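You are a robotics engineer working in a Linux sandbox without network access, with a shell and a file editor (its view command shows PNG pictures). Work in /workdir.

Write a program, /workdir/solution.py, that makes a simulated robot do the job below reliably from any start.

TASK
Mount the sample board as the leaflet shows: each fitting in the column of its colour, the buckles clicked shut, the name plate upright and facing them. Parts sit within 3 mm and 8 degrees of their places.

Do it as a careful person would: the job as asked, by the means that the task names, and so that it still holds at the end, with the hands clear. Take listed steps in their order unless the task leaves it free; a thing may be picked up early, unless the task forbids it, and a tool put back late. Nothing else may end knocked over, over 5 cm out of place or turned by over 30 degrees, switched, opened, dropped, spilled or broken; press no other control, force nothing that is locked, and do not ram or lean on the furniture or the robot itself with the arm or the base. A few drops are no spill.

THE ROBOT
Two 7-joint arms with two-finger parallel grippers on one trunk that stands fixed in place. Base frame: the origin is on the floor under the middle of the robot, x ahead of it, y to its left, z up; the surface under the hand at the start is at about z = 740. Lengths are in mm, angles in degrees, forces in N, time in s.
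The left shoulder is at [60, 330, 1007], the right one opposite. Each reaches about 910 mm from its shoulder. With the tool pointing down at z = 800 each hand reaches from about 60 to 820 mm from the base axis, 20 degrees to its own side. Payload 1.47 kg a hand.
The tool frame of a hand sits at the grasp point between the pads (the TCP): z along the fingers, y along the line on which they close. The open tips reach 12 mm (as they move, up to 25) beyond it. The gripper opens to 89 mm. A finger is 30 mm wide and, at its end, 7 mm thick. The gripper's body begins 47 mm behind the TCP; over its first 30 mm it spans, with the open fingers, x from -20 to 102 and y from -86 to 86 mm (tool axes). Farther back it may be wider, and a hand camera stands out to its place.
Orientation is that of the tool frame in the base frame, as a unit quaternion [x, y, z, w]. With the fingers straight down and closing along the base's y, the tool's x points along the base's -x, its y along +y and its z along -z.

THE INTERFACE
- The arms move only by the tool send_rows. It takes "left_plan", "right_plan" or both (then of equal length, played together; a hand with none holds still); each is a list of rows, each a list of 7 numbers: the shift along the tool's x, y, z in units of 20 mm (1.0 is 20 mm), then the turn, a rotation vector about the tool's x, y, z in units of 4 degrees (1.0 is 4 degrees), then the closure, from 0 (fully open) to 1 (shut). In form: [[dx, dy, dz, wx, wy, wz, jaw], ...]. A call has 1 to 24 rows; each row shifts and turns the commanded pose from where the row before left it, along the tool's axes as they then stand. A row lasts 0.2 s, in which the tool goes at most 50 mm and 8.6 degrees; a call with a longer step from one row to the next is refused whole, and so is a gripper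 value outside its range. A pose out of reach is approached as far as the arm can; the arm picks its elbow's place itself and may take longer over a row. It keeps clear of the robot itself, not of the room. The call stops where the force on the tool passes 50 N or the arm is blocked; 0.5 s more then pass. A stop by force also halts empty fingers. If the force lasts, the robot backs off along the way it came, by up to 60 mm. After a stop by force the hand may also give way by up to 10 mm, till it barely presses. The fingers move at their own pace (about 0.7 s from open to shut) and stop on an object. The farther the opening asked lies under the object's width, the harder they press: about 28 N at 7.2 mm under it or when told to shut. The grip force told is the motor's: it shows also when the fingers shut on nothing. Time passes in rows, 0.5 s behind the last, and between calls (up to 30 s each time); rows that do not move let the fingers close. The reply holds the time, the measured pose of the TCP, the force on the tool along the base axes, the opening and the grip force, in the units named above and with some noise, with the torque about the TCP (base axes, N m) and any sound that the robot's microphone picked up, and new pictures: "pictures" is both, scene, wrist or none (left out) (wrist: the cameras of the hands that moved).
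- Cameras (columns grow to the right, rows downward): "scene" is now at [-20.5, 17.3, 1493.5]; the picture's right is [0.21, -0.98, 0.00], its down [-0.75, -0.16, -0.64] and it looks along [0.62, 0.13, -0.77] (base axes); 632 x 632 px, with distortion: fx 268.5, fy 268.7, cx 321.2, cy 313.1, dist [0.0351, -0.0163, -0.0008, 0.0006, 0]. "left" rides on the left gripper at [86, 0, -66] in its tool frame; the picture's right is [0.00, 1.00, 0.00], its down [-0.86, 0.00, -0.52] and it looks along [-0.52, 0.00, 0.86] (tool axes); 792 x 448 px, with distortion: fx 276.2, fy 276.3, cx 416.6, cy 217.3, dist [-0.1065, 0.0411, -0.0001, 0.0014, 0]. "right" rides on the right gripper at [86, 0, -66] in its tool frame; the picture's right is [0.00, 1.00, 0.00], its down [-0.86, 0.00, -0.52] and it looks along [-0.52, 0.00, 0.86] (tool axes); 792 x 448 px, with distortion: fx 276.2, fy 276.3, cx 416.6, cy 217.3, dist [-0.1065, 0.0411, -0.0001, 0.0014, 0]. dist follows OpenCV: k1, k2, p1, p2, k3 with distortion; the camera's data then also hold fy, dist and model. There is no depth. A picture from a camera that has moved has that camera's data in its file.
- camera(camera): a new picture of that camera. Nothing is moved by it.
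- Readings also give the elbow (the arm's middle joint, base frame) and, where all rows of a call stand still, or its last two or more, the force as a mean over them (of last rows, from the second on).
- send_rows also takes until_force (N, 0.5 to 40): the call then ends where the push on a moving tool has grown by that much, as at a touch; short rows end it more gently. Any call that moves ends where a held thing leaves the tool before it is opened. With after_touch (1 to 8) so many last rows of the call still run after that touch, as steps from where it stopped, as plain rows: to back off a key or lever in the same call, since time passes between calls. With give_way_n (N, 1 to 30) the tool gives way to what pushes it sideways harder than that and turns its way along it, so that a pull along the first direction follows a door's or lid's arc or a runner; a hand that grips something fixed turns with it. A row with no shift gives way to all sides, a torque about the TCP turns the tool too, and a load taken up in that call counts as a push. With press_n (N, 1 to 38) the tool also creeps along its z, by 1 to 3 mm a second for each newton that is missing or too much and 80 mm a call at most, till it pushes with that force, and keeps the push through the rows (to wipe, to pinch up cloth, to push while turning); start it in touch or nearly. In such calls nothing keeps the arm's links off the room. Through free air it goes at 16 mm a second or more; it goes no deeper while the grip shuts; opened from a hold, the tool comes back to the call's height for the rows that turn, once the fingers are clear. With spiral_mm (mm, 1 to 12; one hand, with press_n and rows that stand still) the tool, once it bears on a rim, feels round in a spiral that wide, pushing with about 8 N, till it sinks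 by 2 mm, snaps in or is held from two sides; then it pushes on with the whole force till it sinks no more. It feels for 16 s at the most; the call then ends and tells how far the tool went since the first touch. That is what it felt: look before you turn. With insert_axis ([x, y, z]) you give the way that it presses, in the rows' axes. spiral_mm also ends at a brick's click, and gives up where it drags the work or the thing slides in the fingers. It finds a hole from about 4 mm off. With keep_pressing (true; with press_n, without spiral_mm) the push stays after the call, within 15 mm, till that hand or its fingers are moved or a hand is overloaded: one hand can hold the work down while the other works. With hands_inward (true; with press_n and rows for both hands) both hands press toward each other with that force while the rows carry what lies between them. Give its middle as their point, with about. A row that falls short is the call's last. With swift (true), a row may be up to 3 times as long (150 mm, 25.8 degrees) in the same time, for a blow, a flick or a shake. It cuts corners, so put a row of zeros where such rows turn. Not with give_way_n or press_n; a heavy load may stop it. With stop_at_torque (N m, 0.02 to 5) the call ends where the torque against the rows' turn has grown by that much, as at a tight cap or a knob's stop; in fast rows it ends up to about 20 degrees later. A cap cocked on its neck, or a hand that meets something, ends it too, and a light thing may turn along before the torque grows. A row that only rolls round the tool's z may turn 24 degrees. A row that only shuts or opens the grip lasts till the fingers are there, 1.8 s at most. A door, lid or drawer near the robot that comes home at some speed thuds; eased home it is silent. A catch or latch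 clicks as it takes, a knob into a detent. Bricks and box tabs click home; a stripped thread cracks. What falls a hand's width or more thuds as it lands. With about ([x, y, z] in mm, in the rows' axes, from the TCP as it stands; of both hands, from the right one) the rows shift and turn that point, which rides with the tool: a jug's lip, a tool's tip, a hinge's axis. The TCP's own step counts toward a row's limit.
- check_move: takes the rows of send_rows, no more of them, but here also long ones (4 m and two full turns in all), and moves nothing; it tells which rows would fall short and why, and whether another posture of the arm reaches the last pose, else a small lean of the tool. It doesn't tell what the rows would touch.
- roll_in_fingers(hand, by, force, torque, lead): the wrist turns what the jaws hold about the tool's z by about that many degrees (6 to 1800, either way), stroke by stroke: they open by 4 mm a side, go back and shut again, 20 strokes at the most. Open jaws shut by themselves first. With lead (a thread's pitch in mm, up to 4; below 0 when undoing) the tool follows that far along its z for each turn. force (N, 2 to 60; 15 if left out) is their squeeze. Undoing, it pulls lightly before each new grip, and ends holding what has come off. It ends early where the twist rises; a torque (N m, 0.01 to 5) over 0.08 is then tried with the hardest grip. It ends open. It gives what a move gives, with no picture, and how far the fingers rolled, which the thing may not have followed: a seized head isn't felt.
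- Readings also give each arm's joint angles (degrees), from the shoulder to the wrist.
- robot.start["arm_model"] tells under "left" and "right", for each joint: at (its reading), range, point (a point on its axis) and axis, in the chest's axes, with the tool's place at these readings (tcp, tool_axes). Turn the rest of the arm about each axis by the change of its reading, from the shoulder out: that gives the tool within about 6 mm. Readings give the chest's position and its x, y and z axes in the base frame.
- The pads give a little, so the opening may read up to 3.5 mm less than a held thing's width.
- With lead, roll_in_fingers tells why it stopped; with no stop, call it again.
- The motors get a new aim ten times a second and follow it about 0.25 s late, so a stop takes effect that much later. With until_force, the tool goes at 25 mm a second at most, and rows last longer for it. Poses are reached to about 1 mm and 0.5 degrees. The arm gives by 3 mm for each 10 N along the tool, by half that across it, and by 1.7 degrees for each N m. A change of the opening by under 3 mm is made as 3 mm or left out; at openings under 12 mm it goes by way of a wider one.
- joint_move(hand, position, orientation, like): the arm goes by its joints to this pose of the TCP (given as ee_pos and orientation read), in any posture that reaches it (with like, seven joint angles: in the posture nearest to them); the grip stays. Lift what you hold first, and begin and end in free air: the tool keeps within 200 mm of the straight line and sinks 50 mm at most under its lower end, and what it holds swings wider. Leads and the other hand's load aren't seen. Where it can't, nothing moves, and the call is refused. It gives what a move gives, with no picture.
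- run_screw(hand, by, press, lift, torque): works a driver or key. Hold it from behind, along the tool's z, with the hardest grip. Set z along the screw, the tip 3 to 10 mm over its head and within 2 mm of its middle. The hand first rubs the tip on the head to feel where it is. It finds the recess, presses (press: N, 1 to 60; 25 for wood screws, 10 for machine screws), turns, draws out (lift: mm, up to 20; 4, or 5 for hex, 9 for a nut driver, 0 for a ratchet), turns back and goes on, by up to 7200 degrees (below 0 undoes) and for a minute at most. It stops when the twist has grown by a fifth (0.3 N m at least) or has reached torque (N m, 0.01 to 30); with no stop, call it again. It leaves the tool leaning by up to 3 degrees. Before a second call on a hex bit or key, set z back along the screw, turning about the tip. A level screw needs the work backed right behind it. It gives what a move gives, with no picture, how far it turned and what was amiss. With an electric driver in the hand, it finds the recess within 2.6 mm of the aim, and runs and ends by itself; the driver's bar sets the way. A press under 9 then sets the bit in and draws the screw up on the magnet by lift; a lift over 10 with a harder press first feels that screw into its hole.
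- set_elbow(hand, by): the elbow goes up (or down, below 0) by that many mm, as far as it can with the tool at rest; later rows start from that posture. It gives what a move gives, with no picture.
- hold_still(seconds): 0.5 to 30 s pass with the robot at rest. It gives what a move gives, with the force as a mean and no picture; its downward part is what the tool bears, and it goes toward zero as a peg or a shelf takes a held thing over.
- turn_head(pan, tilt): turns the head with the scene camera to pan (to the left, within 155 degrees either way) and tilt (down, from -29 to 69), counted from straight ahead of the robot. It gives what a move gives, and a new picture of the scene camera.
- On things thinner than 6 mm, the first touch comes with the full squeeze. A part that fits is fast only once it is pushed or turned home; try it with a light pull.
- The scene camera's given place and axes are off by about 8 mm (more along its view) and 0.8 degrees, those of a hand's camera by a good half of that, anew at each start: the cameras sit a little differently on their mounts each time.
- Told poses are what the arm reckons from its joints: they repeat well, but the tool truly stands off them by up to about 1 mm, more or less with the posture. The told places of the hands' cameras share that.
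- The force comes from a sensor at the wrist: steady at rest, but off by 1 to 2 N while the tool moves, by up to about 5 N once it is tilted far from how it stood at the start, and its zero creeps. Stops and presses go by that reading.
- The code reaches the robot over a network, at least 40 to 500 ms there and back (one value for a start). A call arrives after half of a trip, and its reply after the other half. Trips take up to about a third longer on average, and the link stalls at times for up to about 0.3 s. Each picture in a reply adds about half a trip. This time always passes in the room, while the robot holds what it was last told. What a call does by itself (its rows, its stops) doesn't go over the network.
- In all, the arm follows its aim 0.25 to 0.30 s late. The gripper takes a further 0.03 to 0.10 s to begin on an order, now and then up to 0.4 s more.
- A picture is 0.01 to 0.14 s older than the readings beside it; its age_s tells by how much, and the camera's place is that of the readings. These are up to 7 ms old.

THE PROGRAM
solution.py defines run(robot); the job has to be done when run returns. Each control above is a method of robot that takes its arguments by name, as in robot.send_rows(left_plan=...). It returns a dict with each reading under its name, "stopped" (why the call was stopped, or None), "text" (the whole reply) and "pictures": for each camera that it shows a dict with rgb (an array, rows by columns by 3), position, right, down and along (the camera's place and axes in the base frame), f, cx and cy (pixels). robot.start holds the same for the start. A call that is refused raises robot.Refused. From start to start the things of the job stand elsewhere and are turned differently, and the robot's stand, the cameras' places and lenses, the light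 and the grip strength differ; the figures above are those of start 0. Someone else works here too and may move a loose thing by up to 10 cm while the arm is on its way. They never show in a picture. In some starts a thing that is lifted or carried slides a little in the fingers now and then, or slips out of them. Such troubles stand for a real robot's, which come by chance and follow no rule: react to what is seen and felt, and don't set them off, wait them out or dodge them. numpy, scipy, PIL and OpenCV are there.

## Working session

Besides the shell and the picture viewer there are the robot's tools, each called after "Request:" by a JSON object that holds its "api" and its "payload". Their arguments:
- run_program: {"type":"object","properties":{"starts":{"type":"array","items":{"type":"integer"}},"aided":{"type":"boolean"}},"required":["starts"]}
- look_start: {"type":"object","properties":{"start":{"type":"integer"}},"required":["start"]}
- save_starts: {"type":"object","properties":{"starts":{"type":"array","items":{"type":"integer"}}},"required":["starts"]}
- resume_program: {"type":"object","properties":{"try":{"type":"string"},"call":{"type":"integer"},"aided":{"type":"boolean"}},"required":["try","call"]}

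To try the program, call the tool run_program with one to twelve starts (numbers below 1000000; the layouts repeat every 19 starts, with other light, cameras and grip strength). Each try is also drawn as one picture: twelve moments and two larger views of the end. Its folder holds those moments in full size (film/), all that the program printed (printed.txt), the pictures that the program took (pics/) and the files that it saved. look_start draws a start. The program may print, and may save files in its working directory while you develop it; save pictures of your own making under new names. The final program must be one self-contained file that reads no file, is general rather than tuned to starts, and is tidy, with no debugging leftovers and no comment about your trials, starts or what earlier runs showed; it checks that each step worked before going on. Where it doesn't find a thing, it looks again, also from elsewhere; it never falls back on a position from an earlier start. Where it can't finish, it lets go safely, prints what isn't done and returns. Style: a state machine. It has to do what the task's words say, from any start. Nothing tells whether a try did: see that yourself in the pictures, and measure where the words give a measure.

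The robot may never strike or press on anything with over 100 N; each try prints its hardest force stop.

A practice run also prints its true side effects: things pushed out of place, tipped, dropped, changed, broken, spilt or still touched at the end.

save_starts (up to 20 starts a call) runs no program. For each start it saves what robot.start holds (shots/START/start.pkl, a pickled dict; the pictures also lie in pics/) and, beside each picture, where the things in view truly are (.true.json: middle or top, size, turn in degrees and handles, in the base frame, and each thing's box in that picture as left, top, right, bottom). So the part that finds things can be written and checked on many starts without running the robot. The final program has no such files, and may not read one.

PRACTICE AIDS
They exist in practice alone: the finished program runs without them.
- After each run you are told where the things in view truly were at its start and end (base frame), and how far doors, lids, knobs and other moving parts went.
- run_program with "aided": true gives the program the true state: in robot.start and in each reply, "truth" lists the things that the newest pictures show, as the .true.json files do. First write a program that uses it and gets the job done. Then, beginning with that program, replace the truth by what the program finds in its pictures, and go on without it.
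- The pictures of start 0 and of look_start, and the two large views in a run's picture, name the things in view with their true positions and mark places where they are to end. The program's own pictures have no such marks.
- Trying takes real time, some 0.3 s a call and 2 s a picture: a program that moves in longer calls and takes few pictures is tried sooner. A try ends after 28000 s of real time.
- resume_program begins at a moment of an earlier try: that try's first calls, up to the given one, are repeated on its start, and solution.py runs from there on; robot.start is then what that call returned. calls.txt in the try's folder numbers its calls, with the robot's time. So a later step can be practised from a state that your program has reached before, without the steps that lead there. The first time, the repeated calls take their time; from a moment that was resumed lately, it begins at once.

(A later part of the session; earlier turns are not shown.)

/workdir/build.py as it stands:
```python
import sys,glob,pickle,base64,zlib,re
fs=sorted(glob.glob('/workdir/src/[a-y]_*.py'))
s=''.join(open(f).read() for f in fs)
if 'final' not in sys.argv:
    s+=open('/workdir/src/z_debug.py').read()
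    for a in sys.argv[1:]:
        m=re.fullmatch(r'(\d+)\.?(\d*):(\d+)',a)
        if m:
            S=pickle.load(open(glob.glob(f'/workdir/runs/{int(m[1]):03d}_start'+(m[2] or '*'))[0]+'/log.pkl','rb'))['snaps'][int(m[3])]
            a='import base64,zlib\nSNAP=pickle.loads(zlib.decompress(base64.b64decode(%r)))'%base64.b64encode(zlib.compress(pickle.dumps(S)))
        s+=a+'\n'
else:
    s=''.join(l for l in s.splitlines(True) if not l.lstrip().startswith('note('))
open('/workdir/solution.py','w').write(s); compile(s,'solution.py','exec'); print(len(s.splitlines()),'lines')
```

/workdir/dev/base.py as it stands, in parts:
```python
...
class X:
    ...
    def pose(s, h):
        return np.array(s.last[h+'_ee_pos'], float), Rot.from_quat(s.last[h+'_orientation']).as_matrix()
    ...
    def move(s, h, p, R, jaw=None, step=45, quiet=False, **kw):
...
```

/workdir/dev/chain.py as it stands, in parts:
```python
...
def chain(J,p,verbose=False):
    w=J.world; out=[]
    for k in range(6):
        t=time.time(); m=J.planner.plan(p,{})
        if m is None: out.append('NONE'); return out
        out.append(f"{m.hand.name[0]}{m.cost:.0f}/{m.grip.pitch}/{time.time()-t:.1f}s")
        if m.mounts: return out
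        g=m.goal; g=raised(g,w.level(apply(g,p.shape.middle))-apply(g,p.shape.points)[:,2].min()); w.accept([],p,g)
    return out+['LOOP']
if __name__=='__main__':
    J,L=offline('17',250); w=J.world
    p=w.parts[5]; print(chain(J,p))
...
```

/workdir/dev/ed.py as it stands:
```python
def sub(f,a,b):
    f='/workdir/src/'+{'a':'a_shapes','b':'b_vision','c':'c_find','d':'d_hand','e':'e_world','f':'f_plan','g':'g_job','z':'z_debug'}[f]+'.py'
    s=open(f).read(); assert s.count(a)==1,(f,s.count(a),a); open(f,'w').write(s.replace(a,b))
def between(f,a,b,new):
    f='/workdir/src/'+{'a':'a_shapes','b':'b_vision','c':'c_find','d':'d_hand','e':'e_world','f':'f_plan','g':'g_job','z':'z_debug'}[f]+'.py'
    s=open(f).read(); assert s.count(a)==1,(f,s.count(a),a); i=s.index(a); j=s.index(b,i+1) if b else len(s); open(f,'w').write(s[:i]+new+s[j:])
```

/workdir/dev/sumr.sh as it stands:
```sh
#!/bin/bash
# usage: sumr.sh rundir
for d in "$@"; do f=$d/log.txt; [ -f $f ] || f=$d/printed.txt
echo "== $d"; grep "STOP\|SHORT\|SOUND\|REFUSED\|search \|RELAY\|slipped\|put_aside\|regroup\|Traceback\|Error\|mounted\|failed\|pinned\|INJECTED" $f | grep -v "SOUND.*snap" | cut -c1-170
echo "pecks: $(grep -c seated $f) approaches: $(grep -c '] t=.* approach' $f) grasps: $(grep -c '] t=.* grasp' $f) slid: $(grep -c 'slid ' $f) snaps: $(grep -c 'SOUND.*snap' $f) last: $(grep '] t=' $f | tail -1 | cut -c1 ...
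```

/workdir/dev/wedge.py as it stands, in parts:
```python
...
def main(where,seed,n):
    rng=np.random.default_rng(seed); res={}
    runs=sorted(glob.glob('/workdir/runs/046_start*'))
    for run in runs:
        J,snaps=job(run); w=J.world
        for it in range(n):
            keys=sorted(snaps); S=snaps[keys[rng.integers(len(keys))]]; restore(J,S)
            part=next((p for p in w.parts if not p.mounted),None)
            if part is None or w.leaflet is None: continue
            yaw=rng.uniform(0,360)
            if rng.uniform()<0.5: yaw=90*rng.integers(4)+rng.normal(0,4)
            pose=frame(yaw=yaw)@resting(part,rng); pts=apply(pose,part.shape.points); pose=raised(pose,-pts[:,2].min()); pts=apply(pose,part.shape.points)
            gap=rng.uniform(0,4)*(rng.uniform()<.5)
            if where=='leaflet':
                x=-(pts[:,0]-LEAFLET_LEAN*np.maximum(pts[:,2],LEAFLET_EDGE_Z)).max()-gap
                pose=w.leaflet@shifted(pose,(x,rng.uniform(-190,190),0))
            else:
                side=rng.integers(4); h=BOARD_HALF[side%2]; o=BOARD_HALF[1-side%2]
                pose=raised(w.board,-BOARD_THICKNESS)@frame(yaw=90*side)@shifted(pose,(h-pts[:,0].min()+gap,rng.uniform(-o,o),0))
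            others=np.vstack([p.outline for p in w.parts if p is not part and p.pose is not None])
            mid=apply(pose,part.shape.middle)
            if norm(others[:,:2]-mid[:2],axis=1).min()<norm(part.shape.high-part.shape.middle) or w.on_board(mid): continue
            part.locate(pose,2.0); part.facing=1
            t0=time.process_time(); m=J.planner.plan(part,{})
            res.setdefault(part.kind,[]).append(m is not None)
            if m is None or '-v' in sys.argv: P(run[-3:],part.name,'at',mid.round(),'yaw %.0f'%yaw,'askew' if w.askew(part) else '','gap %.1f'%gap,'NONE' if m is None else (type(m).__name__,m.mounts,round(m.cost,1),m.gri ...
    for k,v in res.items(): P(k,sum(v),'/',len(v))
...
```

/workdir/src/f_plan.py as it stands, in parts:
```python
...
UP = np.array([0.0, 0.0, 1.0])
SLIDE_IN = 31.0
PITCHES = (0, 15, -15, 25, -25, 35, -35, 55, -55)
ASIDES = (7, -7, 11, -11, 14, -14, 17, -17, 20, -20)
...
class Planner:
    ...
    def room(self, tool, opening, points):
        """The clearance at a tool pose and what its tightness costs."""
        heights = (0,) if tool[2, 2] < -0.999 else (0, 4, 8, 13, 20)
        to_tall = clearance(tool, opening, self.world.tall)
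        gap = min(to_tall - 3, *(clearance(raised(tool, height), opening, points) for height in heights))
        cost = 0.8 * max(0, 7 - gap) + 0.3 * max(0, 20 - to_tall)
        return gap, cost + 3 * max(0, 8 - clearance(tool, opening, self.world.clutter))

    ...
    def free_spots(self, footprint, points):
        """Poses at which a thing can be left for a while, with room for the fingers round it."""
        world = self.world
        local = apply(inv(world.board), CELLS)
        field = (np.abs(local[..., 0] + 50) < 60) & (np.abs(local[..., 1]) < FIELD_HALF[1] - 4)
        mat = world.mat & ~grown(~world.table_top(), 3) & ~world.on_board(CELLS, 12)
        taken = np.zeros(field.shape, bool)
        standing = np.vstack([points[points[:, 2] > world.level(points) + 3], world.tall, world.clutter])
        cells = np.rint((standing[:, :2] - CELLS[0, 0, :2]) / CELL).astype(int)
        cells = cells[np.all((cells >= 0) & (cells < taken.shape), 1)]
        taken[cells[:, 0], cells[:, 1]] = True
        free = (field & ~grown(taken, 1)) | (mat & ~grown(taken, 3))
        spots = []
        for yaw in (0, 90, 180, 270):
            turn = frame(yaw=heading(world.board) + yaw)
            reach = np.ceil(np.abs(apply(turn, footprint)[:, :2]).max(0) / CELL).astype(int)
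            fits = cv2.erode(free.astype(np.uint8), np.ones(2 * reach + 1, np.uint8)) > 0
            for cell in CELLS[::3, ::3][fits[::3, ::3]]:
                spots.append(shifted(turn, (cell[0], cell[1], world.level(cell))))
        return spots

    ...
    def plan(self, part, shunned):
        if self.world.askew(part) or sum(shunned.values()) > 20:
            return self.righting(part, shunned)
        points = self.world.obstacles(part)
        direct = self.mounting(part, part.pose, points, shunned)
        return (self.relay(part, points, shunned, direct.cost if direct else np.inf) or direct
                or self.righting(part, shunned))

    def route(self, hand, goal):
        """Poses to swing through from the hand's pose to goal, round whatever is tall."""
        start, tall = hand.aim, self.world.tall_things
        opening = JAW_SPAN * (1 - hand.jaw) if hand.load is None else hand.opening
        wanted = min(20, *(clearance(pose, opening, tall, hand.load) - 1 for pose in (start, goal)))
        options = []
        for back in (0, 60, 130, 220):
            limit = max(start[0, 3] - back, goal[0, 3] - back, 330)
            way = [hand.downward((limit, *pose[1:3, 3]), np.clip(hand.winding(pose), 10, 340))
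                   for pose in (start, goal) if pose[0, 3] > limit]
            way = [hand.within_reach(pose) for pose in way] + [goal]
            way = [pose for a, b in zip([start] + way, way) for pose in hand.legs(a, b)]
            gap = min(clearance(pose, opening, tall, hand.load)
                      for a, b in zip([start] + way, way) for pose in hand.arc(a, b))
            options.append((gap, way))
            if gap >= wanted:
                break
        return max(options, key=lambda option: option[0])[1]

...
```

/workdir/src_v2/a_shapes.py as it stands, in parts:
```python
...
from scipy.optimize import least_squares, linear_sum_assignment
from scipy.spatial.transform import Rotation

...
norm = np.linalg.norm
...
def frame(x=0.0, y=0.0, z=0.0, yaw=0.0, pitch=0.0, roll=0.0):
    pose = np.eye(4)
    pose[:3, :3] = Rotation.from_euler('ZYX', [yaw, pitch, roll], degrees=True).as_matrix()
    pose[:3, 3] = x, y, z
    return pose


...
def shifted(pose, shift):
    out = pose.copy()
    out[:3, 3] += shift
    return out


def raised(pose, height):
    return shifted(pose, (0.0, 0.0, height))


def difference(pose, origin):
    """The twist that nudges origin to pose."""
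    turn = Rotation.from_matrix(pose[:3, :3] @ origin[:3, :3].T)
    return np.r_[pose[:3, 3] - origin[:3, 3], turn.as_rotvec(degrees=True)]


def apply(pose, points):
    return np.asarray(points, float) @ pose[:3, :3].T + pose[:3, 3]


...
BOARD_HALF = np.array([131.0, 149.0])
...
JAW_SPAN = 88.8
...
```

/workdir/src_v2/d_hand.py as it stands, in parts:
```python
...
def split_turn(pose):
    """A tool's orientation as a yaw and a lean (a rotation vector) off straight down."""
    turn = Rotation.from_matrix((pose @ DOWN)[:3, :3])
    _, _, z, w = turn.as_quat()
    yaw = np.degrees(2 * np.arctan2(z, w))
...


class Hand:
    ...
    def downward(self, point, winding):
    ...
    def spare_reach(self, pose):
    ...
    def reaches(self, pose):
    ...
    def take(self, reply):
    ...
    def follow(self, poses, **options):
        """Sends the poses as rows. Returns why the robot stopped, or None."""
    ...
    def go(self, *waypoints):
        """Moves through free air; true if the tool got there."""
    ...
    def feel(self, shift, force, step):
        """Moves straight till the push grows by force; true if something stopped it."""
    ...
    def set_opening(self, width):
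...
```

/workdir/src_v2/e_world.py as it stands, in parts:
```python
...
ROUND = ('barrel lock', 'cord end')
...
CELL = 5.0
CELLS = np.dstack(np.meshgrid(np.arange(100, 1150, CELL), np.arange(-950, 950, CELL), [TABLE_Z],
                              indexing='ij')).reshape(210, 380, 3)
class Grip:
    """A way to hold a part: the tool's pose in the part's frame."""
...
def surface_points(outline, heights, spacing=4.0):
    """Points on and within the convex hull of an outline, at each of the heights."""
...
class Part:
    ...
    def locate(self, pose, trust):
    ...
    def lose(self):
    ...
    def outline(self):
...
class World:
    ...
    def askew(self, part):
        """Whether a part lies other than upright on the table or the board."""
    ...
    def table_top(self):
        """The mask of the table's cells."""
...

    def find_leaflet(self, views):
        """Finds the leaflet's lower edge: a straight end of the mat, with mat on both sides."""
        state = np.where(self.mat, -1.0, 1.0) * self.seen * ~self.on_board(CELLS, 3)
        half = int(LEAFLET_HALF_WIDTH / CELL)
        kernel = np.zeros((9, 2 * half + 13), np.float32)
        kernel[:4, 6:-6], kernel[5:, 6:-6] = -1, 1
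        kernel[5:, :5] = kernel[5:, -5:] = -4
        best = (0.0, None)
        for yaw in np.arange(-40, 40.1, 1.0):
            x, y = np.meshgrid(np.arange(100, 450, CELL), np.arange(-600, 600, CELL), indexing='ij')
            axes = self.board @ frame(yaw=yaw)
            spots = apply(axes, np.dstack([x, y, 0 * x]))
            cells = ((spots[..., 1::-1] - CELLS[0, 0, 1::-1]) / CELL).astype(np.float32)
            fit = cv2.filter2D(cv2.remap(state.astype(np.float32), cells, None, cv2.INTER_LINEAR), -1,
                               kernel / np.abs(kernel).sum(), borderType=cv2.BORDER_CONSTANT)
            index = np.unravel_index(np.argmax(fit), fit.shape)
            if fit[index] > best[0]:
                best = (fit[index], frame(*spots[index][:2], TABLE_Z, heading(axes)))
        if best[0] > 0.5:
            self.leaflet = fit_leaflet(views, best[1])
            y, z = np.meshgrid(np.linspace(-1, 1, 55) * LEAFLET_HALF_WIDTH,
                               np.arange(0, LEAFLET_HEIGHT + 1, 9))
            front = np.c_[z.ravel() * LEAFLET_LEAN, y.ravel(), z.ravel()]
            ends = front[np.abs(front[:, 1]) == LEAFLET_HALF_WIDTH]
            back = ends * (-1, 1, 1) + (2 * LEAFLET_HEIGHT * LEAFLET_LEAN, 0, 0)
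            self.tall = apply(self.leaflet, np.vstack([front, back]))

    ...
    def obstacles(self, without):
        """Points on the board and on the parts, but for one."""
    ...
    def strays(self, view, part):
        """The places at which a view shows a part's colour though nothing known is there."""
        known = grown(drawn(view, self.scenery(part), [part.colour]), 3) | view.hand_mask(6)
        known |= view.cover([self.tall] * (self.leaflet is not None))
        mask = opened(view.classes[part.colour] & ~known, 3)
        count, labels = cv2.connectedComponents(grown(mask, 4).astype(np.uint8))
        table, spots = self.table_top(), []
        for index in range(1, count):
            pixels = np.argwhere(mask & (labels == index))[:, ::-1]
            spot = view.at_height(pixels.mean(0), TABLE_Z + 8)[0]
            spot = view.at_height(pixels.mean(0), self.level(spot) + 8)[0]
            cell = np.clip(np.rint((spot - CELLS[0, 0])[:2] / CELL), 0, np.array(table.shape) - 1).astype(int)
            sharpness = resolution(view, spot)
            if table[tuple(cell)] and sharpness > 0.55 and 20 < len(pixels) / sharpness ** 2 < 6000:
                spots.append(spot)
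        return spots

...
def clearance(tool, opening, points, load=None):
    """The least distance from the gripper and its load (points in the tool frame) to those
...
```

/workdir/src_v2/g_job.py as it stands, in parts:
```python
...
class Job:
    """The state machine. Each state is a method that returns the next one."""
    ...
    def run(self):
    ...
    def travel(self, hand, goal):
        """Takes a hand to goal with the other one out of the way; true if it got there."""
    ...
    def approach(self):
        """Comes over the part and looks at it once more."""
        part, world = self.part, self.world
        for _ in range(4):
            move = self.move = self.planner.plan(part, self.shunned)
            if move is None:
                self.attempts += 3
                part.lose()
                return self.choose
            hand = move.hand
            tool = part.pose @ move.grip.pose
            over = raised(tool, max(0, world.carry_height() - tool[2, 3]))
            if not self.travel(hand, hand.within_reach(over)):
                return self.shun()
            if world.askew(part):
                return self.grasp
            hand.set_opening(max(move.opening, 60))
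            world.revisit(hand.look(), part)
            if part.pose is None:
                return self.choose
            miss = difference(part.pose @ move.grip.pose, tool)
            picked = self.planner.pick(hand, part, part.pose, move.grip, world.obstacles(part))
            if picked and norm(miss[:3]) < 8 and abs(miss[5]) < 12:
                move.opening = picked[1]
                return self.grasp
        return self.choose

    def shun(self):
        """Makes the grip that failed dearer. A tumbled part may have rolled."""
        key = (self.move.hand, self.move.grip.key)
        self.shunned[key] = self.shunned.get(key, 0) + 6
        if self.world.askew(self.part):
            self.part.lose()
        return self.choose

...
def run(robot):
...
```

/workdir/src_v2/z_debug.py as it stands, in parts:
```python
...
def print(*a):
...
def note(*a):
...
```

```bash
cd /workdir && python - <<'E'
import sys; sys.path.insert(0,'dev')
from ed import *
sub('f',"""    def route(self, hand, goal):
""","""    def ways_out(self, part, points):
        \"\"\"The level shifts that would take a part away from what hems it in, the best first.\"\"\"
        world, level = self.world, self.world.level(part.middle)
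        walls = np.vstack([points[points[:, 2] > level + 1], world.tall[world.tall[:, 2] < part.top + 5]])
        walls, cloud = cKDTree(walls[:, :2]), surface_points(part.outline[:, :2], (level,))

        def crowding(shift):
            gaps = [walls.query((cloud + share * shift)[:, :2])[0] for share in (0.25, 0.5, 1)]
            return np.mean(1 / (np.minimum(gaps, 40) + 2) ** 2)

        shifts = [DRAG_LENGTH * frame(yaw=yaw)[:3, 0] for yaw in range(0, 360, 20)]
        return sorted((shift for shift in shifts if crowding(shift) < crowding(0 * shift)
                       and world.level(part.middle + shift) == level and world.on_table(part.middle + 2 * shift)),
                      key=crowding)

    def dragging(self, part):
        \"\"\"A hand, a pose with its shut finger tips on a part's top, and the shift to drag it by; or None.\"\"\"
        points = self.world.obstacles(part)
        top = part.outline[part.outline[:, 2] > part.top - 2]
        middle = (top.min(0) + top.max(0)) / 2
        for shift in self.ways_out(part, points)[:4]:
            way = np.degrees(np.arctan2(shift[1], shift[0]))
            lead = ((top - middle) @ shift).max() * shift / DRAG_LENGTH ** 2
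            for pitch, share, yaw in itertools.product(PITCHES, (0.3, 0.75), range(0, 360, 30)):
                tool = Grip(way + yaw, pitch, middle + share * lead, 0, part.top, 0, True).pose
                for hand in sorted(self.hands, key=lambda hand: -hand.spare_reach(tool)):
                    if all(hand.reaches(pose) and hand.reaches(raised(pose, 25))
                           and self.room(pose, 0, points)[0] >= 1 for pose in (tool, shifted(tool, shift))):
                        return hand, tool, shift
        return None

    def route(self, hand, goal):
""")
sub('f',"SLIDE_IN = 31.0\n","SLIDE_IN, DRAG_LENGTH = 31.0, 26.0\n")
sub('a',"from scipy.spatial.transform","from scipy.spatial import cKDTree\nfrom scipy.spatial.transform")
sub('e',"""    def find_leaflet(self, views):
""","""    def on_table(self, point):
        cell = np.clip(np.rint((point - CELLS[0, 0])[:2] / CELL), 0, np.array(self.mat.shape) - 1)
        return self.table_top()[tuple(cell.astype(int))]

    def find_leaflet(self, views):
""")
sub('e',"        table, spots = self.table_top(), []\n","        spots = []\n")
sub('e',"""            cell = np.clip(np.rint((spot - CELLS[0, 0])[:2] / CELL), 0, np.array(table.shape) - 1).astype(int)
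""","")
sub('e',"if table[tuple(cell)] and sharpness > 0.55 and 20 < len(pixels) / sharpness ** 2 < 6000:","if sharpness > 0.55 and 20 < len(pixels) / sharpness ** 2 < 6000 and self.on_table(spot):")
sub('g',"""            if move is None:
                self.attempts += 3
                part.lose()
                return self.choose
""","""            if move is None:
                return self.drag
""")
sub('g',"""    def shun(self):
""","""    def drag(self):
        \"\"\"Draws a part that lies too tight for any grip into the open, under the shut finger tips.\"\"\"
        part, way = self.part, self.planner.dragging(self.part)
        self.attempts += 2
        if way is not None:
            hand, tool, shift = way
            note('drag', hand.name, tool, shift)
            hand.set_opening(0)
            if self.travel(hand, raised(tool, 20)):
                if hand.feel((0, 0, -26), 3, 1.2):
                    note('touch', difference(hand.tool, tool), hand.force)
                    hand.go(raised(hand.aim, -1.2))
                    note('press', difference(hand.tool, tool), hand.force)
                    hand.feel(shift, 6, 2)
                    note('dragged', difference(hand.tool, tool), hand.force)
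                    part.last_seen = part.last_seen + shift
                hand.go(raised(hand.aim, 25))
        part.lose()
        return self.choose

    def shun(self):
""")
s=open('dev/wedge.py').read()
s=s.replace("""            res.setdefault""","""            if m is None:
                t1=time.process_time(); d=J.planner.dragging(part)
                if d:
                    mv=0.5 if part.kind in ROUND and w.askew(part) else 1
                    part.locate(shifted(part.pose,mv*d[2]),2.0); m=J.planner.plan(part,{})
                    P('   drag',run[-3:],part.name,mid.round(),d[0].name,'lean',norm(split_turn(d[1])[1]).round(),d[2].round(),'then',m is not None,'%.1fs'%(time.process_time()-t1))
            res.setdefault""")
open('dev/wedge.py','w').write(s)
E
(timeout 570 python dev/wedge.py leaflet 0 8 > v/w_leaf.txt 2>&1 &) ; timeout 550 python dev/wedge.py board 0 8 > v/w_board.txt 2>&1; sleep 25; cat v/w_leaf.txt; echo; cat v/w_board.txt
```

```text
   drag 700 name plate [ 629. -204.  745.] right lean 0.0 [-20. -17.   0.] then True 1.4s
701 white strap ring at [678. -44. 744.] yaw 41  gap 0.0 NONE 9.5s
   drag 702 orange cord end [765. 100. 748.] right lean 35.0 [-26.   0.   0.] then True 3.5s
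   drag 703 orange strap ring [770.  14. 744.] left lean 15.0 [-20.  17.   0.] then True 0.1s
   drag 703 name plate [799. 181. 745.] left lean 15.0 [-26.   0.   0.] then False 0.1s
703 name plate at [799. 181. 745.] yaw 178 askew gap 2.3 NONE 0.2s
   drag 704 orange strap ring [754. -78. 744.] right lean 15.0 [-26.   0.   0.] then True 0.1s
   drag 705 white cord end [794. -92. 748.] right lean 35.0 [-26.   0.   0.] then True 1.3s
   drag 705 orange cord end [780. 101. 750.] left lean 15.0 [-26.   0.   0.] then True 0.4s
   drag 706 orange strap slider [703. -36. 744.] right lean 0.0 [-13.  23.   0.] then False 6.0s
706 orange strap slider at [703. -36. 744.] yaw 297  gap 0.0 NONE 11.5s
   drag 707 white cord end [723.  61. 748.] left lean 0.0 [-26.   0.   0.] then True 1.9s
   drag 707 name plate [711.  43. 745.] left lean 0.0 [-13.  23.   0.] then False 1.2s
707 name plate at [711.  43. 745.] yaw 174 askew gap 0.0 NONE 2.2s
   drag 709 white barrel lock [657. 133. 748.] left lean 0.0 [-26.   0.   0.] then True 2.6s
buckle housing 9 / 9
strap slider 15 / 16
strap ring 10 / 11
barrel lock 23 / 23
name plate 5 / 7
buckle prong 8 / 8
cord end 14 / 14

   drag 700 orange barrel lock [291.  24. 748.] left lean 0.0 [-26.   0.   0.] then True 2.0s
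   drag 703 white cord end [484. -90. 748.] right lean 0.0 [ -5. -26.   0.] then True 2.0s
   drag 707 white cord end [ 603. -243.  748.] right lean 0.0 [ 13. -23.   0.] then True 1.8s
   drag 708 name plate [328.  19. 745.] left lean 0.0 [-20. -17.   0.] then True 0.9s
   drag 708 white cord end [ 510. -239.  748.] right lean 0.0 [ -5. -26.   0.] then True 1.9s
   drag 711 orange barrel lock [584.  59. 748.] left lean 0.0 [26.  0.  0.] then True 5.5s
buckle housing 9 / 9
strap ring 11 / 11
buckle prong 8 / 8
barrel lock 26 / 26
strap slider 7 / 7
cord end 16 / 16
name plate 3 / 3
```

```bash
cd /workdir && python - <<'E'
import pickle
print(sorted(pickle.load(open('runs/046_start711/log.pkl','rb'))['snaps']))
E
python build.py 46.711:152
```

```text
[66, 70, 92, 94, 115, 136, 145, 152, 162, 172, 182, 192]
2635 lines
```

Request:
{"api": "resume_program", "payload": {"try": "046_start711", "call": 152}}

```text
start 711: the program ran to its end; ended at 1042 s after 392 calls; force stops 0; side effects: none; picture: runs/047_start711/film.png
truly, at the start (base frame, mm): orange buckle housing middle [284.0, 395.0, 746.0], turned -100.0 degrees; orange strap slider middle [551.0, 508.0, 744.0], turned 176.0 degrees; orange strap ring middle [460.0, 282.0, 744.0], turned -21.0 degrees; orange barrel lock middle [644.0, -84.0, 755.0], turned 8.0 degrees; orange cord end middle [275.0, 33.0, 749.0], turned 156.0 degrees; purple buckle housing middle [462.0, -182.0, 746.0], turned -87.0 degrees; purple strap slider middle [268.0, 259.0, 744.0], turned 84.0 degrees; purple strap ring middle [465.0, 385.0, 744.0], turned -13.0 degrees; purple barrel lock middle [259.0, -49.0, 755.0], turned 98.0 degrees; purple cord end middle [272.0, -198.0, 749.0], turned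 131.0 degrees; white buckle housing middle [286.0, 464.0, 746.0], turned -111.0 degrees; white strap slider middle [326.0, -341.0, 744.0], turned 108.0 degrees; white strap ring middle [599.0, 315.0, 744.0], turned 90.0 degrees; white barrel lock middle [276.0, -361.0, 755.0], turned -15.0 degrees; white cord end middle [353.0, 412.0, 749.0], turned -147.0 degrees; name plate middle [580.0, -185.0, 756.0], turned -64.0 degrees
truly, at the end (base frame, mm): orange buckle housing middle [393.0, 165.0, 762.0], turned -90.0 degrees; orange strap slider middle [444.0, 165.0, 760.0], turned 90.0 degrees; orange strap ring middle [485.0, 165.0, 760.0], turned -90.0 degrees; orange barrel lock middle [530.0, 187.0, 771.0], turned -90.0 degrees; orange cord end middle [530.0, 144.0, 765.0], turned 141.0 degrees; purple buckle housing middle [393.0, 70.0, 762.0], turned -90.0 degrees; purple strap slider middle [445.0, 70.0, 760.0], turned 90.0 degrees; purple strap ring middle [485.0, 70.0, 760.0], turned -91.0 degrees; purple barrel lock middle [531.0, 92.0, 771.0], turned 90.0 degrees; purple cord end middle [530.0, 49.0, 765.0], turned 131.0 degrees; white buckle housing middle [393.0, -25.0, 762.0], turned -90.0 degrees; white strap slider middle [445.0, -24.0, 760.0], turned -90.0 degrees; white strap ring middle [487.0, -25.0, 760.0], turned -90.0 degrees; white barrel lock middle [530.0, -3.0, 771.0], turned 89.0 degrees; white cord end middle [530.0, -47.0, 765.0], turned 49.0 degrees; name plate middle [558.0, 71.0, 773.0], turned -90.0 degrees
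unmounted: [] snaps 3
```

```bash
cd /workdir && bash dev/sumr.sh runs/047_start711; head -40 runs/047_start711/log.txt | cut -c1-200
cat > dev/forcedrag.py <<'E'
_plan = Planner.plan
_forced = {}
def plan(self, part, shunned):
    n = _forced[part.name] = _forced.get(part.name, 0) + 1
    if n <= (3 if part.kind in ROUND + ('name plate',) else 1):
        note('FORCED', part.name, part.middle, part.pose[2, 2]); return None
    return _plan(self, part, shunned)
Planner.plan = plan
E
python build.py "$(cat dev/forcedrag.py)"
```

```text
== runs/047_start711
    pinned orange barrel lock [669.62 158.85 748.  ] 0.868 336.968 [673.92 143.13 748.06 -80.26  60.28  71.69]
[152-162] t=335 cpu=3.6 search orange barrel lock left J=[13, 34, 1, 88, 0, 58, 134]
    plan RELAY [610.02 160.01 748.51] cost 39.192 gripyaw 15 pitch 0 open 42.389 facing 0.0 [673.92 143.13 748.06 -80.26  60.28  71.69]
    pinned orange barrel lock [609.47 174.43 748.  ] 0.955 444.851 [609.15 160.15 747.91 -67.09  72.76  72.92]
[175-183] t=382 cpu=2.6 search orange barrel lock left J=[15, 31, 0, 92, 0, 57, 14]
    plan RELAY [610.   204.99 740.  ] cost 4.805 gripyaw 90 pitch 55 open 27.943 facing 0.0 [609.15 160.15 747.91 -67.09  72.76  72.92]
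    pinned orange barrel lock [614.79 204.97 748.  ] 0.923 424.656 [610.2  205.02 738.94   0.44  -0.94   6.52]
[197-205] t=426 cpu=2.5 search orange barrel lock left J=[12, 30, 0, 94, 0, 56, 12]
pecks: 14 approaches: 18 grasps: 18 slid: 3 snaps: 3 last: [543-544] t=1042 cpu=0.0 finish orange b
    pinned orange barrel lock [669.62 158.85 748.  ] 0.868 336.968 [673.92 143.13 748.06 -80.26  60.28  71.69]
[152-162] t=335 cpu=3.6 search orange barrel lock left J=[13, 34, 1, 88, 0, 58, 134]
[162-165] t=352 cpu=4.5 approach orange barrel lock left J=[16, 36, 0, 87, 0, 57, -153]
    plan RELAY [610.02 160.01 748.51] cost 39.192 gripyaw 15 pitch 0 open 42.389 facing 0.0 [673.92 143.13 748.06 -80.26  60.28  71.69]
    grasped 30.0 30.389 [-0.05  0.27  0.   -0.   -0.    0.  ] [ 0.17  0.25 -0.04 -0.02  0.23  0.19] [ 0.1 -0.3  0.2]
[165-168] t=358 cpu=0.0 grasp orange barrel lock left J=[17, 43, -1, 89, 1, 48, -154]
[168-172] t=364 cpu=0.0 carry orange barrel lock left J=[15, 32, 1, 108, 0, 41, -163]
[172-175] t=369 cpu=0.0 set_down orange barrel lock left J=[15, 30, 2, 108, -1, 43, -163]
    pinned orange barrel lock [609.47 174.43 748.  ] 0.955 444.851 [609.15 160.15 747.91 -67.09  72.76  72.92]
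[175-183] t=382 cpu=2.6 search orange barrel lock left J=[15, 31, 0, 92, 0, 57, 14]
[183-185] t=390 cpu=1.0 approach orange barrel lock left J=[-5, 33, 2, 104, 61, 67, -132]
    plan RELAY [610.   204.99 740.  ] cost 4.805 gripyaw 90 pitch 55 open 27.943 facing 0.0 [609.15 160.15 747.91 -67.09  72.76  72.92]
    grasped 16.0 15.943 [ 0.28  0.   -0.   -0.    0.    0.  ] [ 0.34 -0.19 -0.55  0.09  0.04 -0.1 ] [ 1.5  0.8 -1.9]
[185-188] t=396 cpu=0.0 grasp orange barrel lock left J=[-6, 42, 3, 102, 64, 62, -139]
[188-194] t=406 cpu=0.1 carry orange barrel lock left J=[26, 45, 0, 87, -33, 69, -46]
[194-197] t=411 cpu=0.0 set_down orange barrel lock left J=[26, 43, 0, 87, -33, 71, -47]
    pinned orange barrel lock [614.79 204.97 748.  ] 0.923 424.656 [610.2  205.02 738.94   0.44  -0.94   6.52]
[197-205] t=426 cpu=2.5 search orange barrel lock left J=[12, 30, 0, 94, 0, 56, 12]
    track orange barrel lock [-0.3  -0.37  0.    0.    0.    0.  ] 0.946 0.973
[205-208] t=436 cpu=0.2 approach orange barrel lock left J=[10, 26, 3, 104, -2, 51, -156]
    plan mounts cost 0.454 gripyaw 0 pitch 0 open 28.0 facing 1.04 [609.66 204.52 740.     0.     0.    11.73]
    grasped 16.0 16 [ 0.02 -0.08  0.    0.    0.   -0.  ] [-0.46 -0.12 -0.01 -0.14  0.22  0.2 ] [ 0.7 -0.4 -0.2]
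[208-211] t=442 cpu=0.0 grasp orange barrel lock left J=[10, 32, 3, 106, -2, 42, -154]
    board [ 0.67 -0.44  0.13 -0.12 -0.06  0.05] 0.888
[211-216] t=449 cpu=0.1 carry orange barrel lock left J=[16, 18, 1, 123, 0, 39, -163]
    seated (0, 0) [-0.02  0.04  0.23 -0.02  0.16 -0.09] [ 0.4 -0.7  0.1] 16.0
[216-220] t=455 cpu=0.0 seat orange barrel lock left J=[16, 16, 1, 123, 0, 41, -163]
    board [ 0.54 -0.66  0.23 -0.07 -0.01  0.04] 0.822
    board [ 0.94 -0.53  0.22 -0.09 -0.15  0.06] 0.937
    track orange barrel lock [-0.34  0.08  0.    0.    0.    0.  ] 0.881 0.955
    track orange barrel lock [-0.01 -0.09  0.    0.    0.    0.  ] 0.861 0.977
    confirm orange barrel lock [True, True] [0.35 0.21] 0.872
[220-226] t=463 cpu=0.6 verify orange barrel lock left J=[16, 7, 2, 128, 0, 45, -162]
    track white cord end [-0.24 -0.25  0.    0.    0.    0.  ] 0.982 0.912
[226-229] t=470 cpu=0.6 approach white cord end left J=[-16, -21, 1, 160, 0, 41, -16]
    plan mounts cost 9.965 gripyaw 180 pitch 0 open 27.7 facing 0.0 [353.07 411.36 740.     0.     0.     0.  ]
    grasped 15.2 15.7 [ 0.    0.08 -0.    0.    0.   -0.  ] [-0.27  0.14  0.5  -0.11  0.   -0.11] [ 0.2 -0.7 -0.1]
[229-232] t=476 cpu=0.0 grasp white cord end left J=[-16, -5, 1, 163, 0, 22, -16]
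    board [-0.24  0.09  0.03 -0.    0.   -0.04] 0.857
[232-237] t=485 cpu=0.1 carry white cord end left J=[38, 36, 2, 94, -1, 50, -125]
2641 lines
```

Request:
{"api": "run_program", "payload": {"starts": [712,713]}}

```text
start 712: the program ran to its end; ended at 1489 s after 765 calls; force stops 0; side effects: none; picture: runs/048_start712/film.png
truly, at the start (base frame, mm): orange buckle housing middle [501.0, 436.0, 746.0], turned -81.0 degrees; orange strap slider middle [541.0, 374.0, 744.0], turned 80.0 degrees; orange strap ring middle [344.0, 527.0, 744.0], turned -101.0 degrees; orange barrel lock middle [366.0, -376.0, 755.0], turned -84.0 degrees; orange cord end middle [371.0, -226.0, 749.0], turned -28.0 degrees; purple buckle housing middle [548.0, -230.0, 746.0], turned -129.0 degrees; purple strap slider middle [473.0, 376.0, 744.0], turned -3.0 degrees; purple strap ring middle [527.0, 249.0, 744.0], turned 116.0 degrees; purple barrel lock middle [603.0, -344.0, 755.0], turned -127.0 degrees; purple cord end middle [351.0, -177.0, 749.0], turned 177.0 degrees; white buckle housing middle [372.0, 371.0, 746.0], turned -124.0 degrees; white strap slider middle [425.0, -478.0, 744.0], turned -45.0 degrees; white strap ring middle [534.0, 306.0, 744.0], turned 176.0 degrees; white barrel lock middle [502.0, -360.0, 755.0], turned -89.0 degrees; white cord end middle [305.0, 290.0, 749.0], turned 114.0 degrees; name plate middle [443.0, -176.0, 756.0], turned 165.0 degrees
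truly, at the end (base frame, mm): orange buckle housing middle [443.0, 115.0, 762.0], turned -90.0 degrees; orange strap slider middle [494.0, 115.0, 760.0], turned -90.0 degrees; orange strap ring middle [534.0, 115.0, 760.0], turned -90.0 degrees; orange barrel lock middle [580.0, 137.0, 771.0], turned 91.0 degrees; orange cord end middle [580.0, 94.0, 765.0], turned -11.0 degrees; purple buckle housing middle [443.0, 20.0, 762.0], turned -90.0 degrees; purple strap slider middle [494.0, 20.0, 760.0], turned -90.0 degrees; purple strap ring middle [535.0, 20.0, 760.0], turned -90.0 degrees; purple barrel lock middle [580.0, 43.0, 771.0], turned -89.0 degrees; purple cord end middle [580.0, -1.0, 765.0], turned -150.0 degrees; white buckle housing middle [443.0, -75.0, 762.0], turned -90.0 degrees; white strap slider middle [495.0, -75.0, 760.0], turned 90.0 degrees; white strap ring middle [537.0, -75.0, 760.0], turned -90.0 degrees; white barrel lock middle [581.0, -52.0, 771.0], turned 91.0 degrees; white cord end middle [581.0, -97.0, 765.0], turned 87.0 degrees; name plate middle [608.0, 21.0, 773.0], turned -90.0 degrees
unmounted: [] snaps 3

start 713: the program ran to its end; ended at 1774 s after 794 calls; force stops 0; side effects: none; picture: runs/048_start713/film.png
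truly, at the start (base frame, mm): orange buckle housing middle [580.0, 312.0, 746.0], turned -134.0 degrees; orange strap slider middle [566.0, 239.0, 744.0], turned -53.0 degrees; orange strap ring middle [719.0, 512.0, 744.0], turned 49.0 degrees; orange barrel lock middle [349.0, 56.0, 755.0], turned -125.0 degrees; orange cord end middle [721.0, -25.0, 749.0], turned -102.0 degrees; purple buckle housing middle [524.0, -226.0, 746.0], turned -113.0 degrees; purple strap slider middle [691.0, 369.0, 744.0], turned 37.0 degrees; purple strap ring middle [704.0, 268.0, 744.0], turned -48.0 degrees; purple barrel lock middle [622.0, -254.0, 755.0], turned -86.0 degrees; purple cord end middle [349.0, -65.0, 749.0], turned -8.0 degrees; white buckle housing middle [419.0, 338.0, 746.0], turned -99.0 degrees; white strap slider middle [380.0, -314.0, 744.0], turned -91.0 degrees; white strap ring middle [587.0, 418.0, 744.0], turned -3.0 degrees; white barrel lock middle [499.0, -436.0, 755.0], turned 143.0 degrees; white cord end middle [728.0, 213.0, 749.0], turned 100.0 degrees; name plate middle [816.0, -277.0, 756.0], turned 22.0 degrees
truly, at the end (base frame, mm): orange buckle housing middle [493.0, 115.0, 762.0], turned -90.0 degrees; orange strap slider middle [545.0, 115.0, 760.0], turned -90.0 degrees; orange strap ring middle [584.0, 115.0, 760.0], turned -90.0 degrees; orange barrel lock middle [630.0, 137.0, 771.0], turned -90.0 degrees; orange cord end middle [630.0, 94.0, 765.0], turned -132.0 degrees; purple buckle housing middle [493.0, 21.0, 762.0], turned -90.0 degrees; purple strap slider middle [544.0, 21.0, 760.0], turned -90.0 degrees; purple strap ring middle [586.0, 20.0, 760.0], turned -90.0 degrees; purple barrel lock middle [630.0,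 43.0, 771.0], turned 90.0 degrees; purple cord end middle [630.0, -1.0, 765.0], turned -26.0 degrees; white buckle housing middle [493.0, -75.0, 762.0], turned -90.0 degrees; white strap slider middle [544.0, -74.0, 760.0], turned 90.0 degrees; white strap ring middle [587.0, -75.0, 760.0], turned -90.0 degrees; white barrel lock middle [631.0, -53.0, 771.0], turned -89.0 degrees; white cord end middle [631.0, -97.0, 765.0], turned 65.0 degrees; name plate middle [658.0, 21.0, 773.0], turned -90.0 degrees
unmounted: [] snaps 3
```

```bash
cd /workdir && for d in runs/048_start71[23]; do echo == $d; grep "FORCED\|^    drag\|^    press\|STOP\|SOUND.*thud\|slipped" $d/log.txt | sed 's/  */ /g' | cut -c1-110 | awk '/^ drag /{print; next} {print}' | grep -v "^ press" | head -75; done | cut -c1-100 | head -130
```

```text
== runs/048_start712
 FORCED name plate [ 443.69 -175.58 756. ] 1.0
 drag right [ 443.19 -178.42 796.3 137.89 115.7 0. ] [ -4.51 -25.61 0. ]
 dragged [ -4.84 -26.11 -0.01 0.06 -0.25 0.02] [-0.2 0.9 2.9]
 FORCED name plate [ 438.14 -202.57 756. ] 1.0
 drag right [ 440.78 -198. 796.3 90. -155.88 -0. ] [13. 22.52 0. ]
 dragged [13.68 23.17 0.09 -0.31 0.08 0.1 ] [ 0. -0.9 2.7]
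 FORCED name plate [ 450.75 -180.1 756. ] 1.0
 FORCED white barrel lock [ 503.38 -359.22 755. ] 1.0
 drag right [ 503. -357.08 794.3 137.89 -115.7 0. ] [-4.51 25.61 0. ]
 dragged [-4.55 26.15 0.19 0.01 -0.16 0.14] [-0.5 -1.3 2.8]
 FORCED white barrel lock [ 496.89 -333.06 755. ] 1.0
 FORCED white barrel lock [ 497.12 -333.15 755. ] 1.0
 FORCED purple barrel lock [ 602.44 -342.9 755. ] 1.0
 FORCED purple barrel lock [ 602.58 -343.4 755. ] 1.0
 FORCED purple barrel lock [ 602.46 -343.52 755. ] 1.0
 FORCED orange barrel lock [ 365.82 -376.04 755. ] 1.0
 FORCED orange barrel lock [ 365.43 -375.91 755. ] 1.0
 FORCED orange barrel lock [ 365.23 -375.98 755. ] 1.0
 FORCED white cord end [302.77 290.08 749.5 ] 1.0
 FORCED white cord end [304.62 290.63 749.5 ] 1.0
 FORCED white cord end [304.56 290.57 749.5 ] 1.0
 FORCED purple cord end [ 350.53 -177.25 749.5 ] 1.0
 drag right [ 348.73 -177.25 783.3 180. -0. 0. ] [-26. 0. 0.]
 FORCED purple cord end [ 303.91 -239.26 749.5 ] 1.0
 FORCED purple cord end [ 303.46 -239.28 749.5 ] 1.0
 FORCED orange cord end [ 370.9 -225.71 749.5 ] 1.0
 FORCED orange cord end [ 371.13 -225.56 749.5 ] 1.0
 FORCED orange cord end [ 370.96 -225.65 749.5 ] 1.0
 FORCED white strap ring [534.18 307.12 744. ] 1.0
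 drag left [ 541.97 310.12 772.3 31.26 -177.27 -0. ] [24.43 8.89 0. ]
 dragged [25.03 8.48 0.18 0. 0. -0.3 ] [-0.7 -0.8 2.2]
 FORCED purple strap ring [527.31 249.36 744. ] 1.0
 FORCED orange strap ring [343.47 527.22 744. ] 1.0
 FORCED white strap slider [ 425.94 -477.88 744. ] 1.0
 FORCED purple strap slider [472.06 376.17 744. ] 1.0
 drag left [469.09 371.04 772.3 155.88 90. 0. ] [-13. -22.52 0. ]
 dragged [-12.69 -22.24 -0.12 0.06 -0.1 -0.16] [-0.1 1. 2.2]
 FORCED orange strap slider [541.48 374.47 744. ] 1.0
 drag left [542.5 368.68 772.3 115.7 137.89 0. ] [ 4.51 -25.61 0. ]
 dragged [ 4.6 -25.88 0.28 -0.22 -0.26 -0.02] [-1.1 0.6 2.7]
 FORCED white buckle housing [372.05 371.43 746. ] 1.0
 FORCED purple buckle housing [ 547.02 -228.95 746. ] 1.0
 FORCED orange buckle housing [500.76 436.55 746. ] 1.0
 FORCED white buckle prong [379.18 236.95 746. ] 1.0
 drag left [ 375.06 246.77 776.3 31.26 -177.27 -0. ] [24.43 8.89 0. ]
 dragged [24.74 8.43 0.28 -0.21 -0.15 0.04] [-1.9 0.1 2.9]
 FORCED purple buckle prong [ 384.28 -303.13 746. ] 1.0
 FORCED orange buckle prong [ 536.94 -407.81 746. ] 1.0
== runs/048_start713
 FORCED name plate [ 816.39 -277.12 756. ] 1.0
 FORCED name plate [ 816.55 -277.12 756. ] 1.0
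 FORCED name plate [ 816.47 -276.88 756. ] 1.0
 FORCED white barrel lock [ 499.42 -435.74 755. ] 1.0
 drag right [ 497.36 -434.99 794.3 177.27 -31.26 0. ] [-24.43 8.89 0. ]
 dragged [-24.02 9.05 0.29 -0.13 -0.09 -0.04] [ 0.8 -0.6 2.5]
 FORCED white barrel lock [ 474.4 -427.26 755. ] 1.0
 FORCED white barrel lock [ 474.54 -426.83 755. ] 1.0
 FORCED purple barrel lock [ 622.66 -253.07 755. ] 1.0
 FORCED purple barrel lock [ 622.28 -253.46 755. ] 1.0
 FORCED purple barrel lock [ 622.7 -253.34 755. ] 1.0
 FORCED orange barrel lock [349.33 54.6 755. ] 1.0
 FORCED orange barrel lock [349.41 55.85 755. ] 1.0
 FORCED orange barrel lock [349.54 55.72 755. ] 1.0
 FORCED white cord end [727.63 213.93 749.5 ] 1.0
 drag left [726.25 212.78 783.3 169.14 61.56 0. ] [-19.92 -16.71 0. ]
 dragged [-20.35 -16.88 -0.01 0.11 0.04 -0.23] [0.5 0.8 2.7]
 FORCED white cord end [706.52 197.13 749.5 ] 1.0
 FORCED white cord end [706.3 196.94 749.5 ] 1.0
 FORCED purple cord end [348.93 -64.66 749.5 ] 1.0
 FORCED purple cord end [348.89 -64.97 749.5 ] 1.0
 FORCED purple cord end [348.77 -65.02 749.5 ] 1.0
 FORCED orange cord end [721.92 -24.05 749.5 ] 1.0
 drag right [ 721.5 -24.77 786.35 -148.44 -85.7 -19.54] [-13. -22.52 0. ]
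 dragged [-12.96 -22.07 -1.76 -0.15 0.17 0.17] [ 0.5 0.1 -0.3]
 FORCED orange cord end [722.65 -23.18 749.5 ] 1.0
 drag right [ 722.24 -23.9 786.35 -148.44 -85.7 -19.54] [-13. -22.52 0. ]
 dragged [-13.1 -22.44 -3.66 -0.22 -0.11 -0.12] [ 0.4 0.1 -0.4]
 FORCED orange cord end [723.52 -22.08 749.5 ] 1.0
 drag right [ 723.1 -22.8 786.35 -148.44 -85.7 -19.54] [-13. -22.52 0. ]
 dragged [-12.86 -22.74 -1.96 -0.02 -0. -0.1 ] [ 0.2 0.3 -0.5]
 FORCED white strap ring [586.14 418.38 744. ] 1.0
 FORCED purple strap ring [704.23 269.08 744. ] 1.0
 FORCED orange strap ring [718.34 511.67 744. ] 1.0
 FORCED white strap slider [ 379.45 -313.5 744. ] 1.0
 FORCED purple strap slider [690.84 368.64 744. ] 1.0
 FORCED orange strap slider [566.77 239.61 744. ] 1.0
 drag left [562.16 237.93 772.3 177.27 31.26 0. ] [-24.43 -8.89 0. ]
 dragged [-23.76 -8.43 -0.41 -0.21 -0.15 0.04] [1. 0.2 3. ]
 FORCED white buckle housing [418.48 338.47 746. ] 1.0
 FORCED purple buckle housing [ 523.67 -225.26 746. ] 1.0
 FORCED orange buckle housing [579.89 311.88 746. ] 1.0
 FORCED white buckle prong [419.85 219.01 746. ] 1.0
 drag left [ 404.56 226.68 776.3 137.89 -115.7 0. ] [-4.51 25.61 0. ]
 dragged [-4.56 26.02 0.09 -0.15 -0.18 -0.1 ] [ 0.7 -1.3 3.1]
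 FORCED purple buckle prong [ 424.8 -221.84 746. ] 1.0
 FORCED orange buckle prong [ 560.99 -391.18 746. ] 1.0
```

```bash
cd /workdir && python - <<'E'
import sys; sys.path.insert(0,'dev')
from ed import *
between('f',"    def ways_out(","    def dragging(",'''    def ways_out(self, part, points):
        """The level shifts that would take a part into the open, or else nearer; the best first."""
        world, level = self.world, self.world.level(part.middle)
        walls = np.vstack([points[points[:, 2] > level + 1], world.tall[world.tall[:, 2] < part.top + 5]])
        walls, cloud = cKDTree(walls[:, :2]), surface_points(part.outline[:, :2], (level,))

        def tightness(shift):
            gaps = [walls.query((cloud + share * shift)[:, :2])[0] for share in (0.25, 0.5, 1)]
            far = min(norm(part.middle + shift - hand.shoulder) for hand in self.hands)
            return np.mean(1 / (np.minimum(gaps, 40) + 2) ** 2) + far / 2e5

        shifts = [DRAG_LENGTH * frame(yaw=yaw)[:3, 0] for yaw in range(0, 360, 20)]
        shifts = [shift for shift in shifts
                  if world.level(part.middle + shift) == level and world.on_table(part.middle + 2 * shift)]
        return sorted((shift for shift in shifts if tightness(shift) < tightness(0 * shift)), key=tightness)

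''')
E
cat > dev/inject2.py <<'E'
_carry = Job.carry
_rng = None
def carry(J):
    global _rng
    w = J.world
    if _rng is None: _rng = np.random.default_rng(int(abs(w.board[0,3]*1000 + w.board[1,3]*777)))
    i = w.parts.index(J.part)
    if i not in DROPS or not J.move.mounts: return _carry(J)
    DROPS.remove(i); hand = J.move.hand
    for it in range(400):
        if it < 300 and _rng.uniform() < 0.98 and i % 3 != 0:
            d = w.leaflet[:3,0]; v = _rng.uniform(6, 16)
            end = apply(w.leaflet, (-_rng.uniform(14, 40), _rng.uniform(-190, 190), _rng.uniform(45, 65)))
        else:
            side = _rng.integers(4); d = -(w.board @ frame(yaw=90*side))[:3,0]; v = _rng.uniform(2, 8)
            end = apply(w.board @ frame(yaw=90*side), (BOARD_HALF[side%2] + _rng.uniform(0, 14), _rng.uniform(-120, 120), _rng.uniform(55, 70)))
        pose = hand.downward(end, _rng.uniform(20, 330)); at = shifted(pose, -d*v*3.5)
        op = J.move.grip.width + 14
        if all(hand.reaches(p) and hand.reaches(raised(p, 60)) and clearance(p, op, np.vstack([w.tall, w.obstacles(J.part)]), hand.load) > 5 for p in (at, shifted(pose, d*v*0.5))): break
    else: return _carry(J)
    J.travel(hand, at)
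    rows = [(at[:3,:3].T @ d * v/20).tolist() + [0,0,0, 1.0 if n < 1 else 1 - op/JAW_SPAN] for n in range(4)]
    hand.take(hand.robot.send_rows(**{hand.name+'_plan': rows})); hand.aim = hand.tool; hand.jaw = 1 - op/JAW_SPAN
    hand.follow([hand.aim]*3); print('INJECTED', J.part.name, hand.tool[:3,3], v, 'leaflet' if d[0] > .5 and end[0] > w.board[0,3] else 'board')
    return J.dropped
Job.carry = carry
DROPS = list(range(0, 13))
STOP_AT = lambda J: J.part is not None and J.part.kind == 'buckle housing'
E
python build.py "$(cat dev/inject2.py)"
```

```text
2662 lines
```

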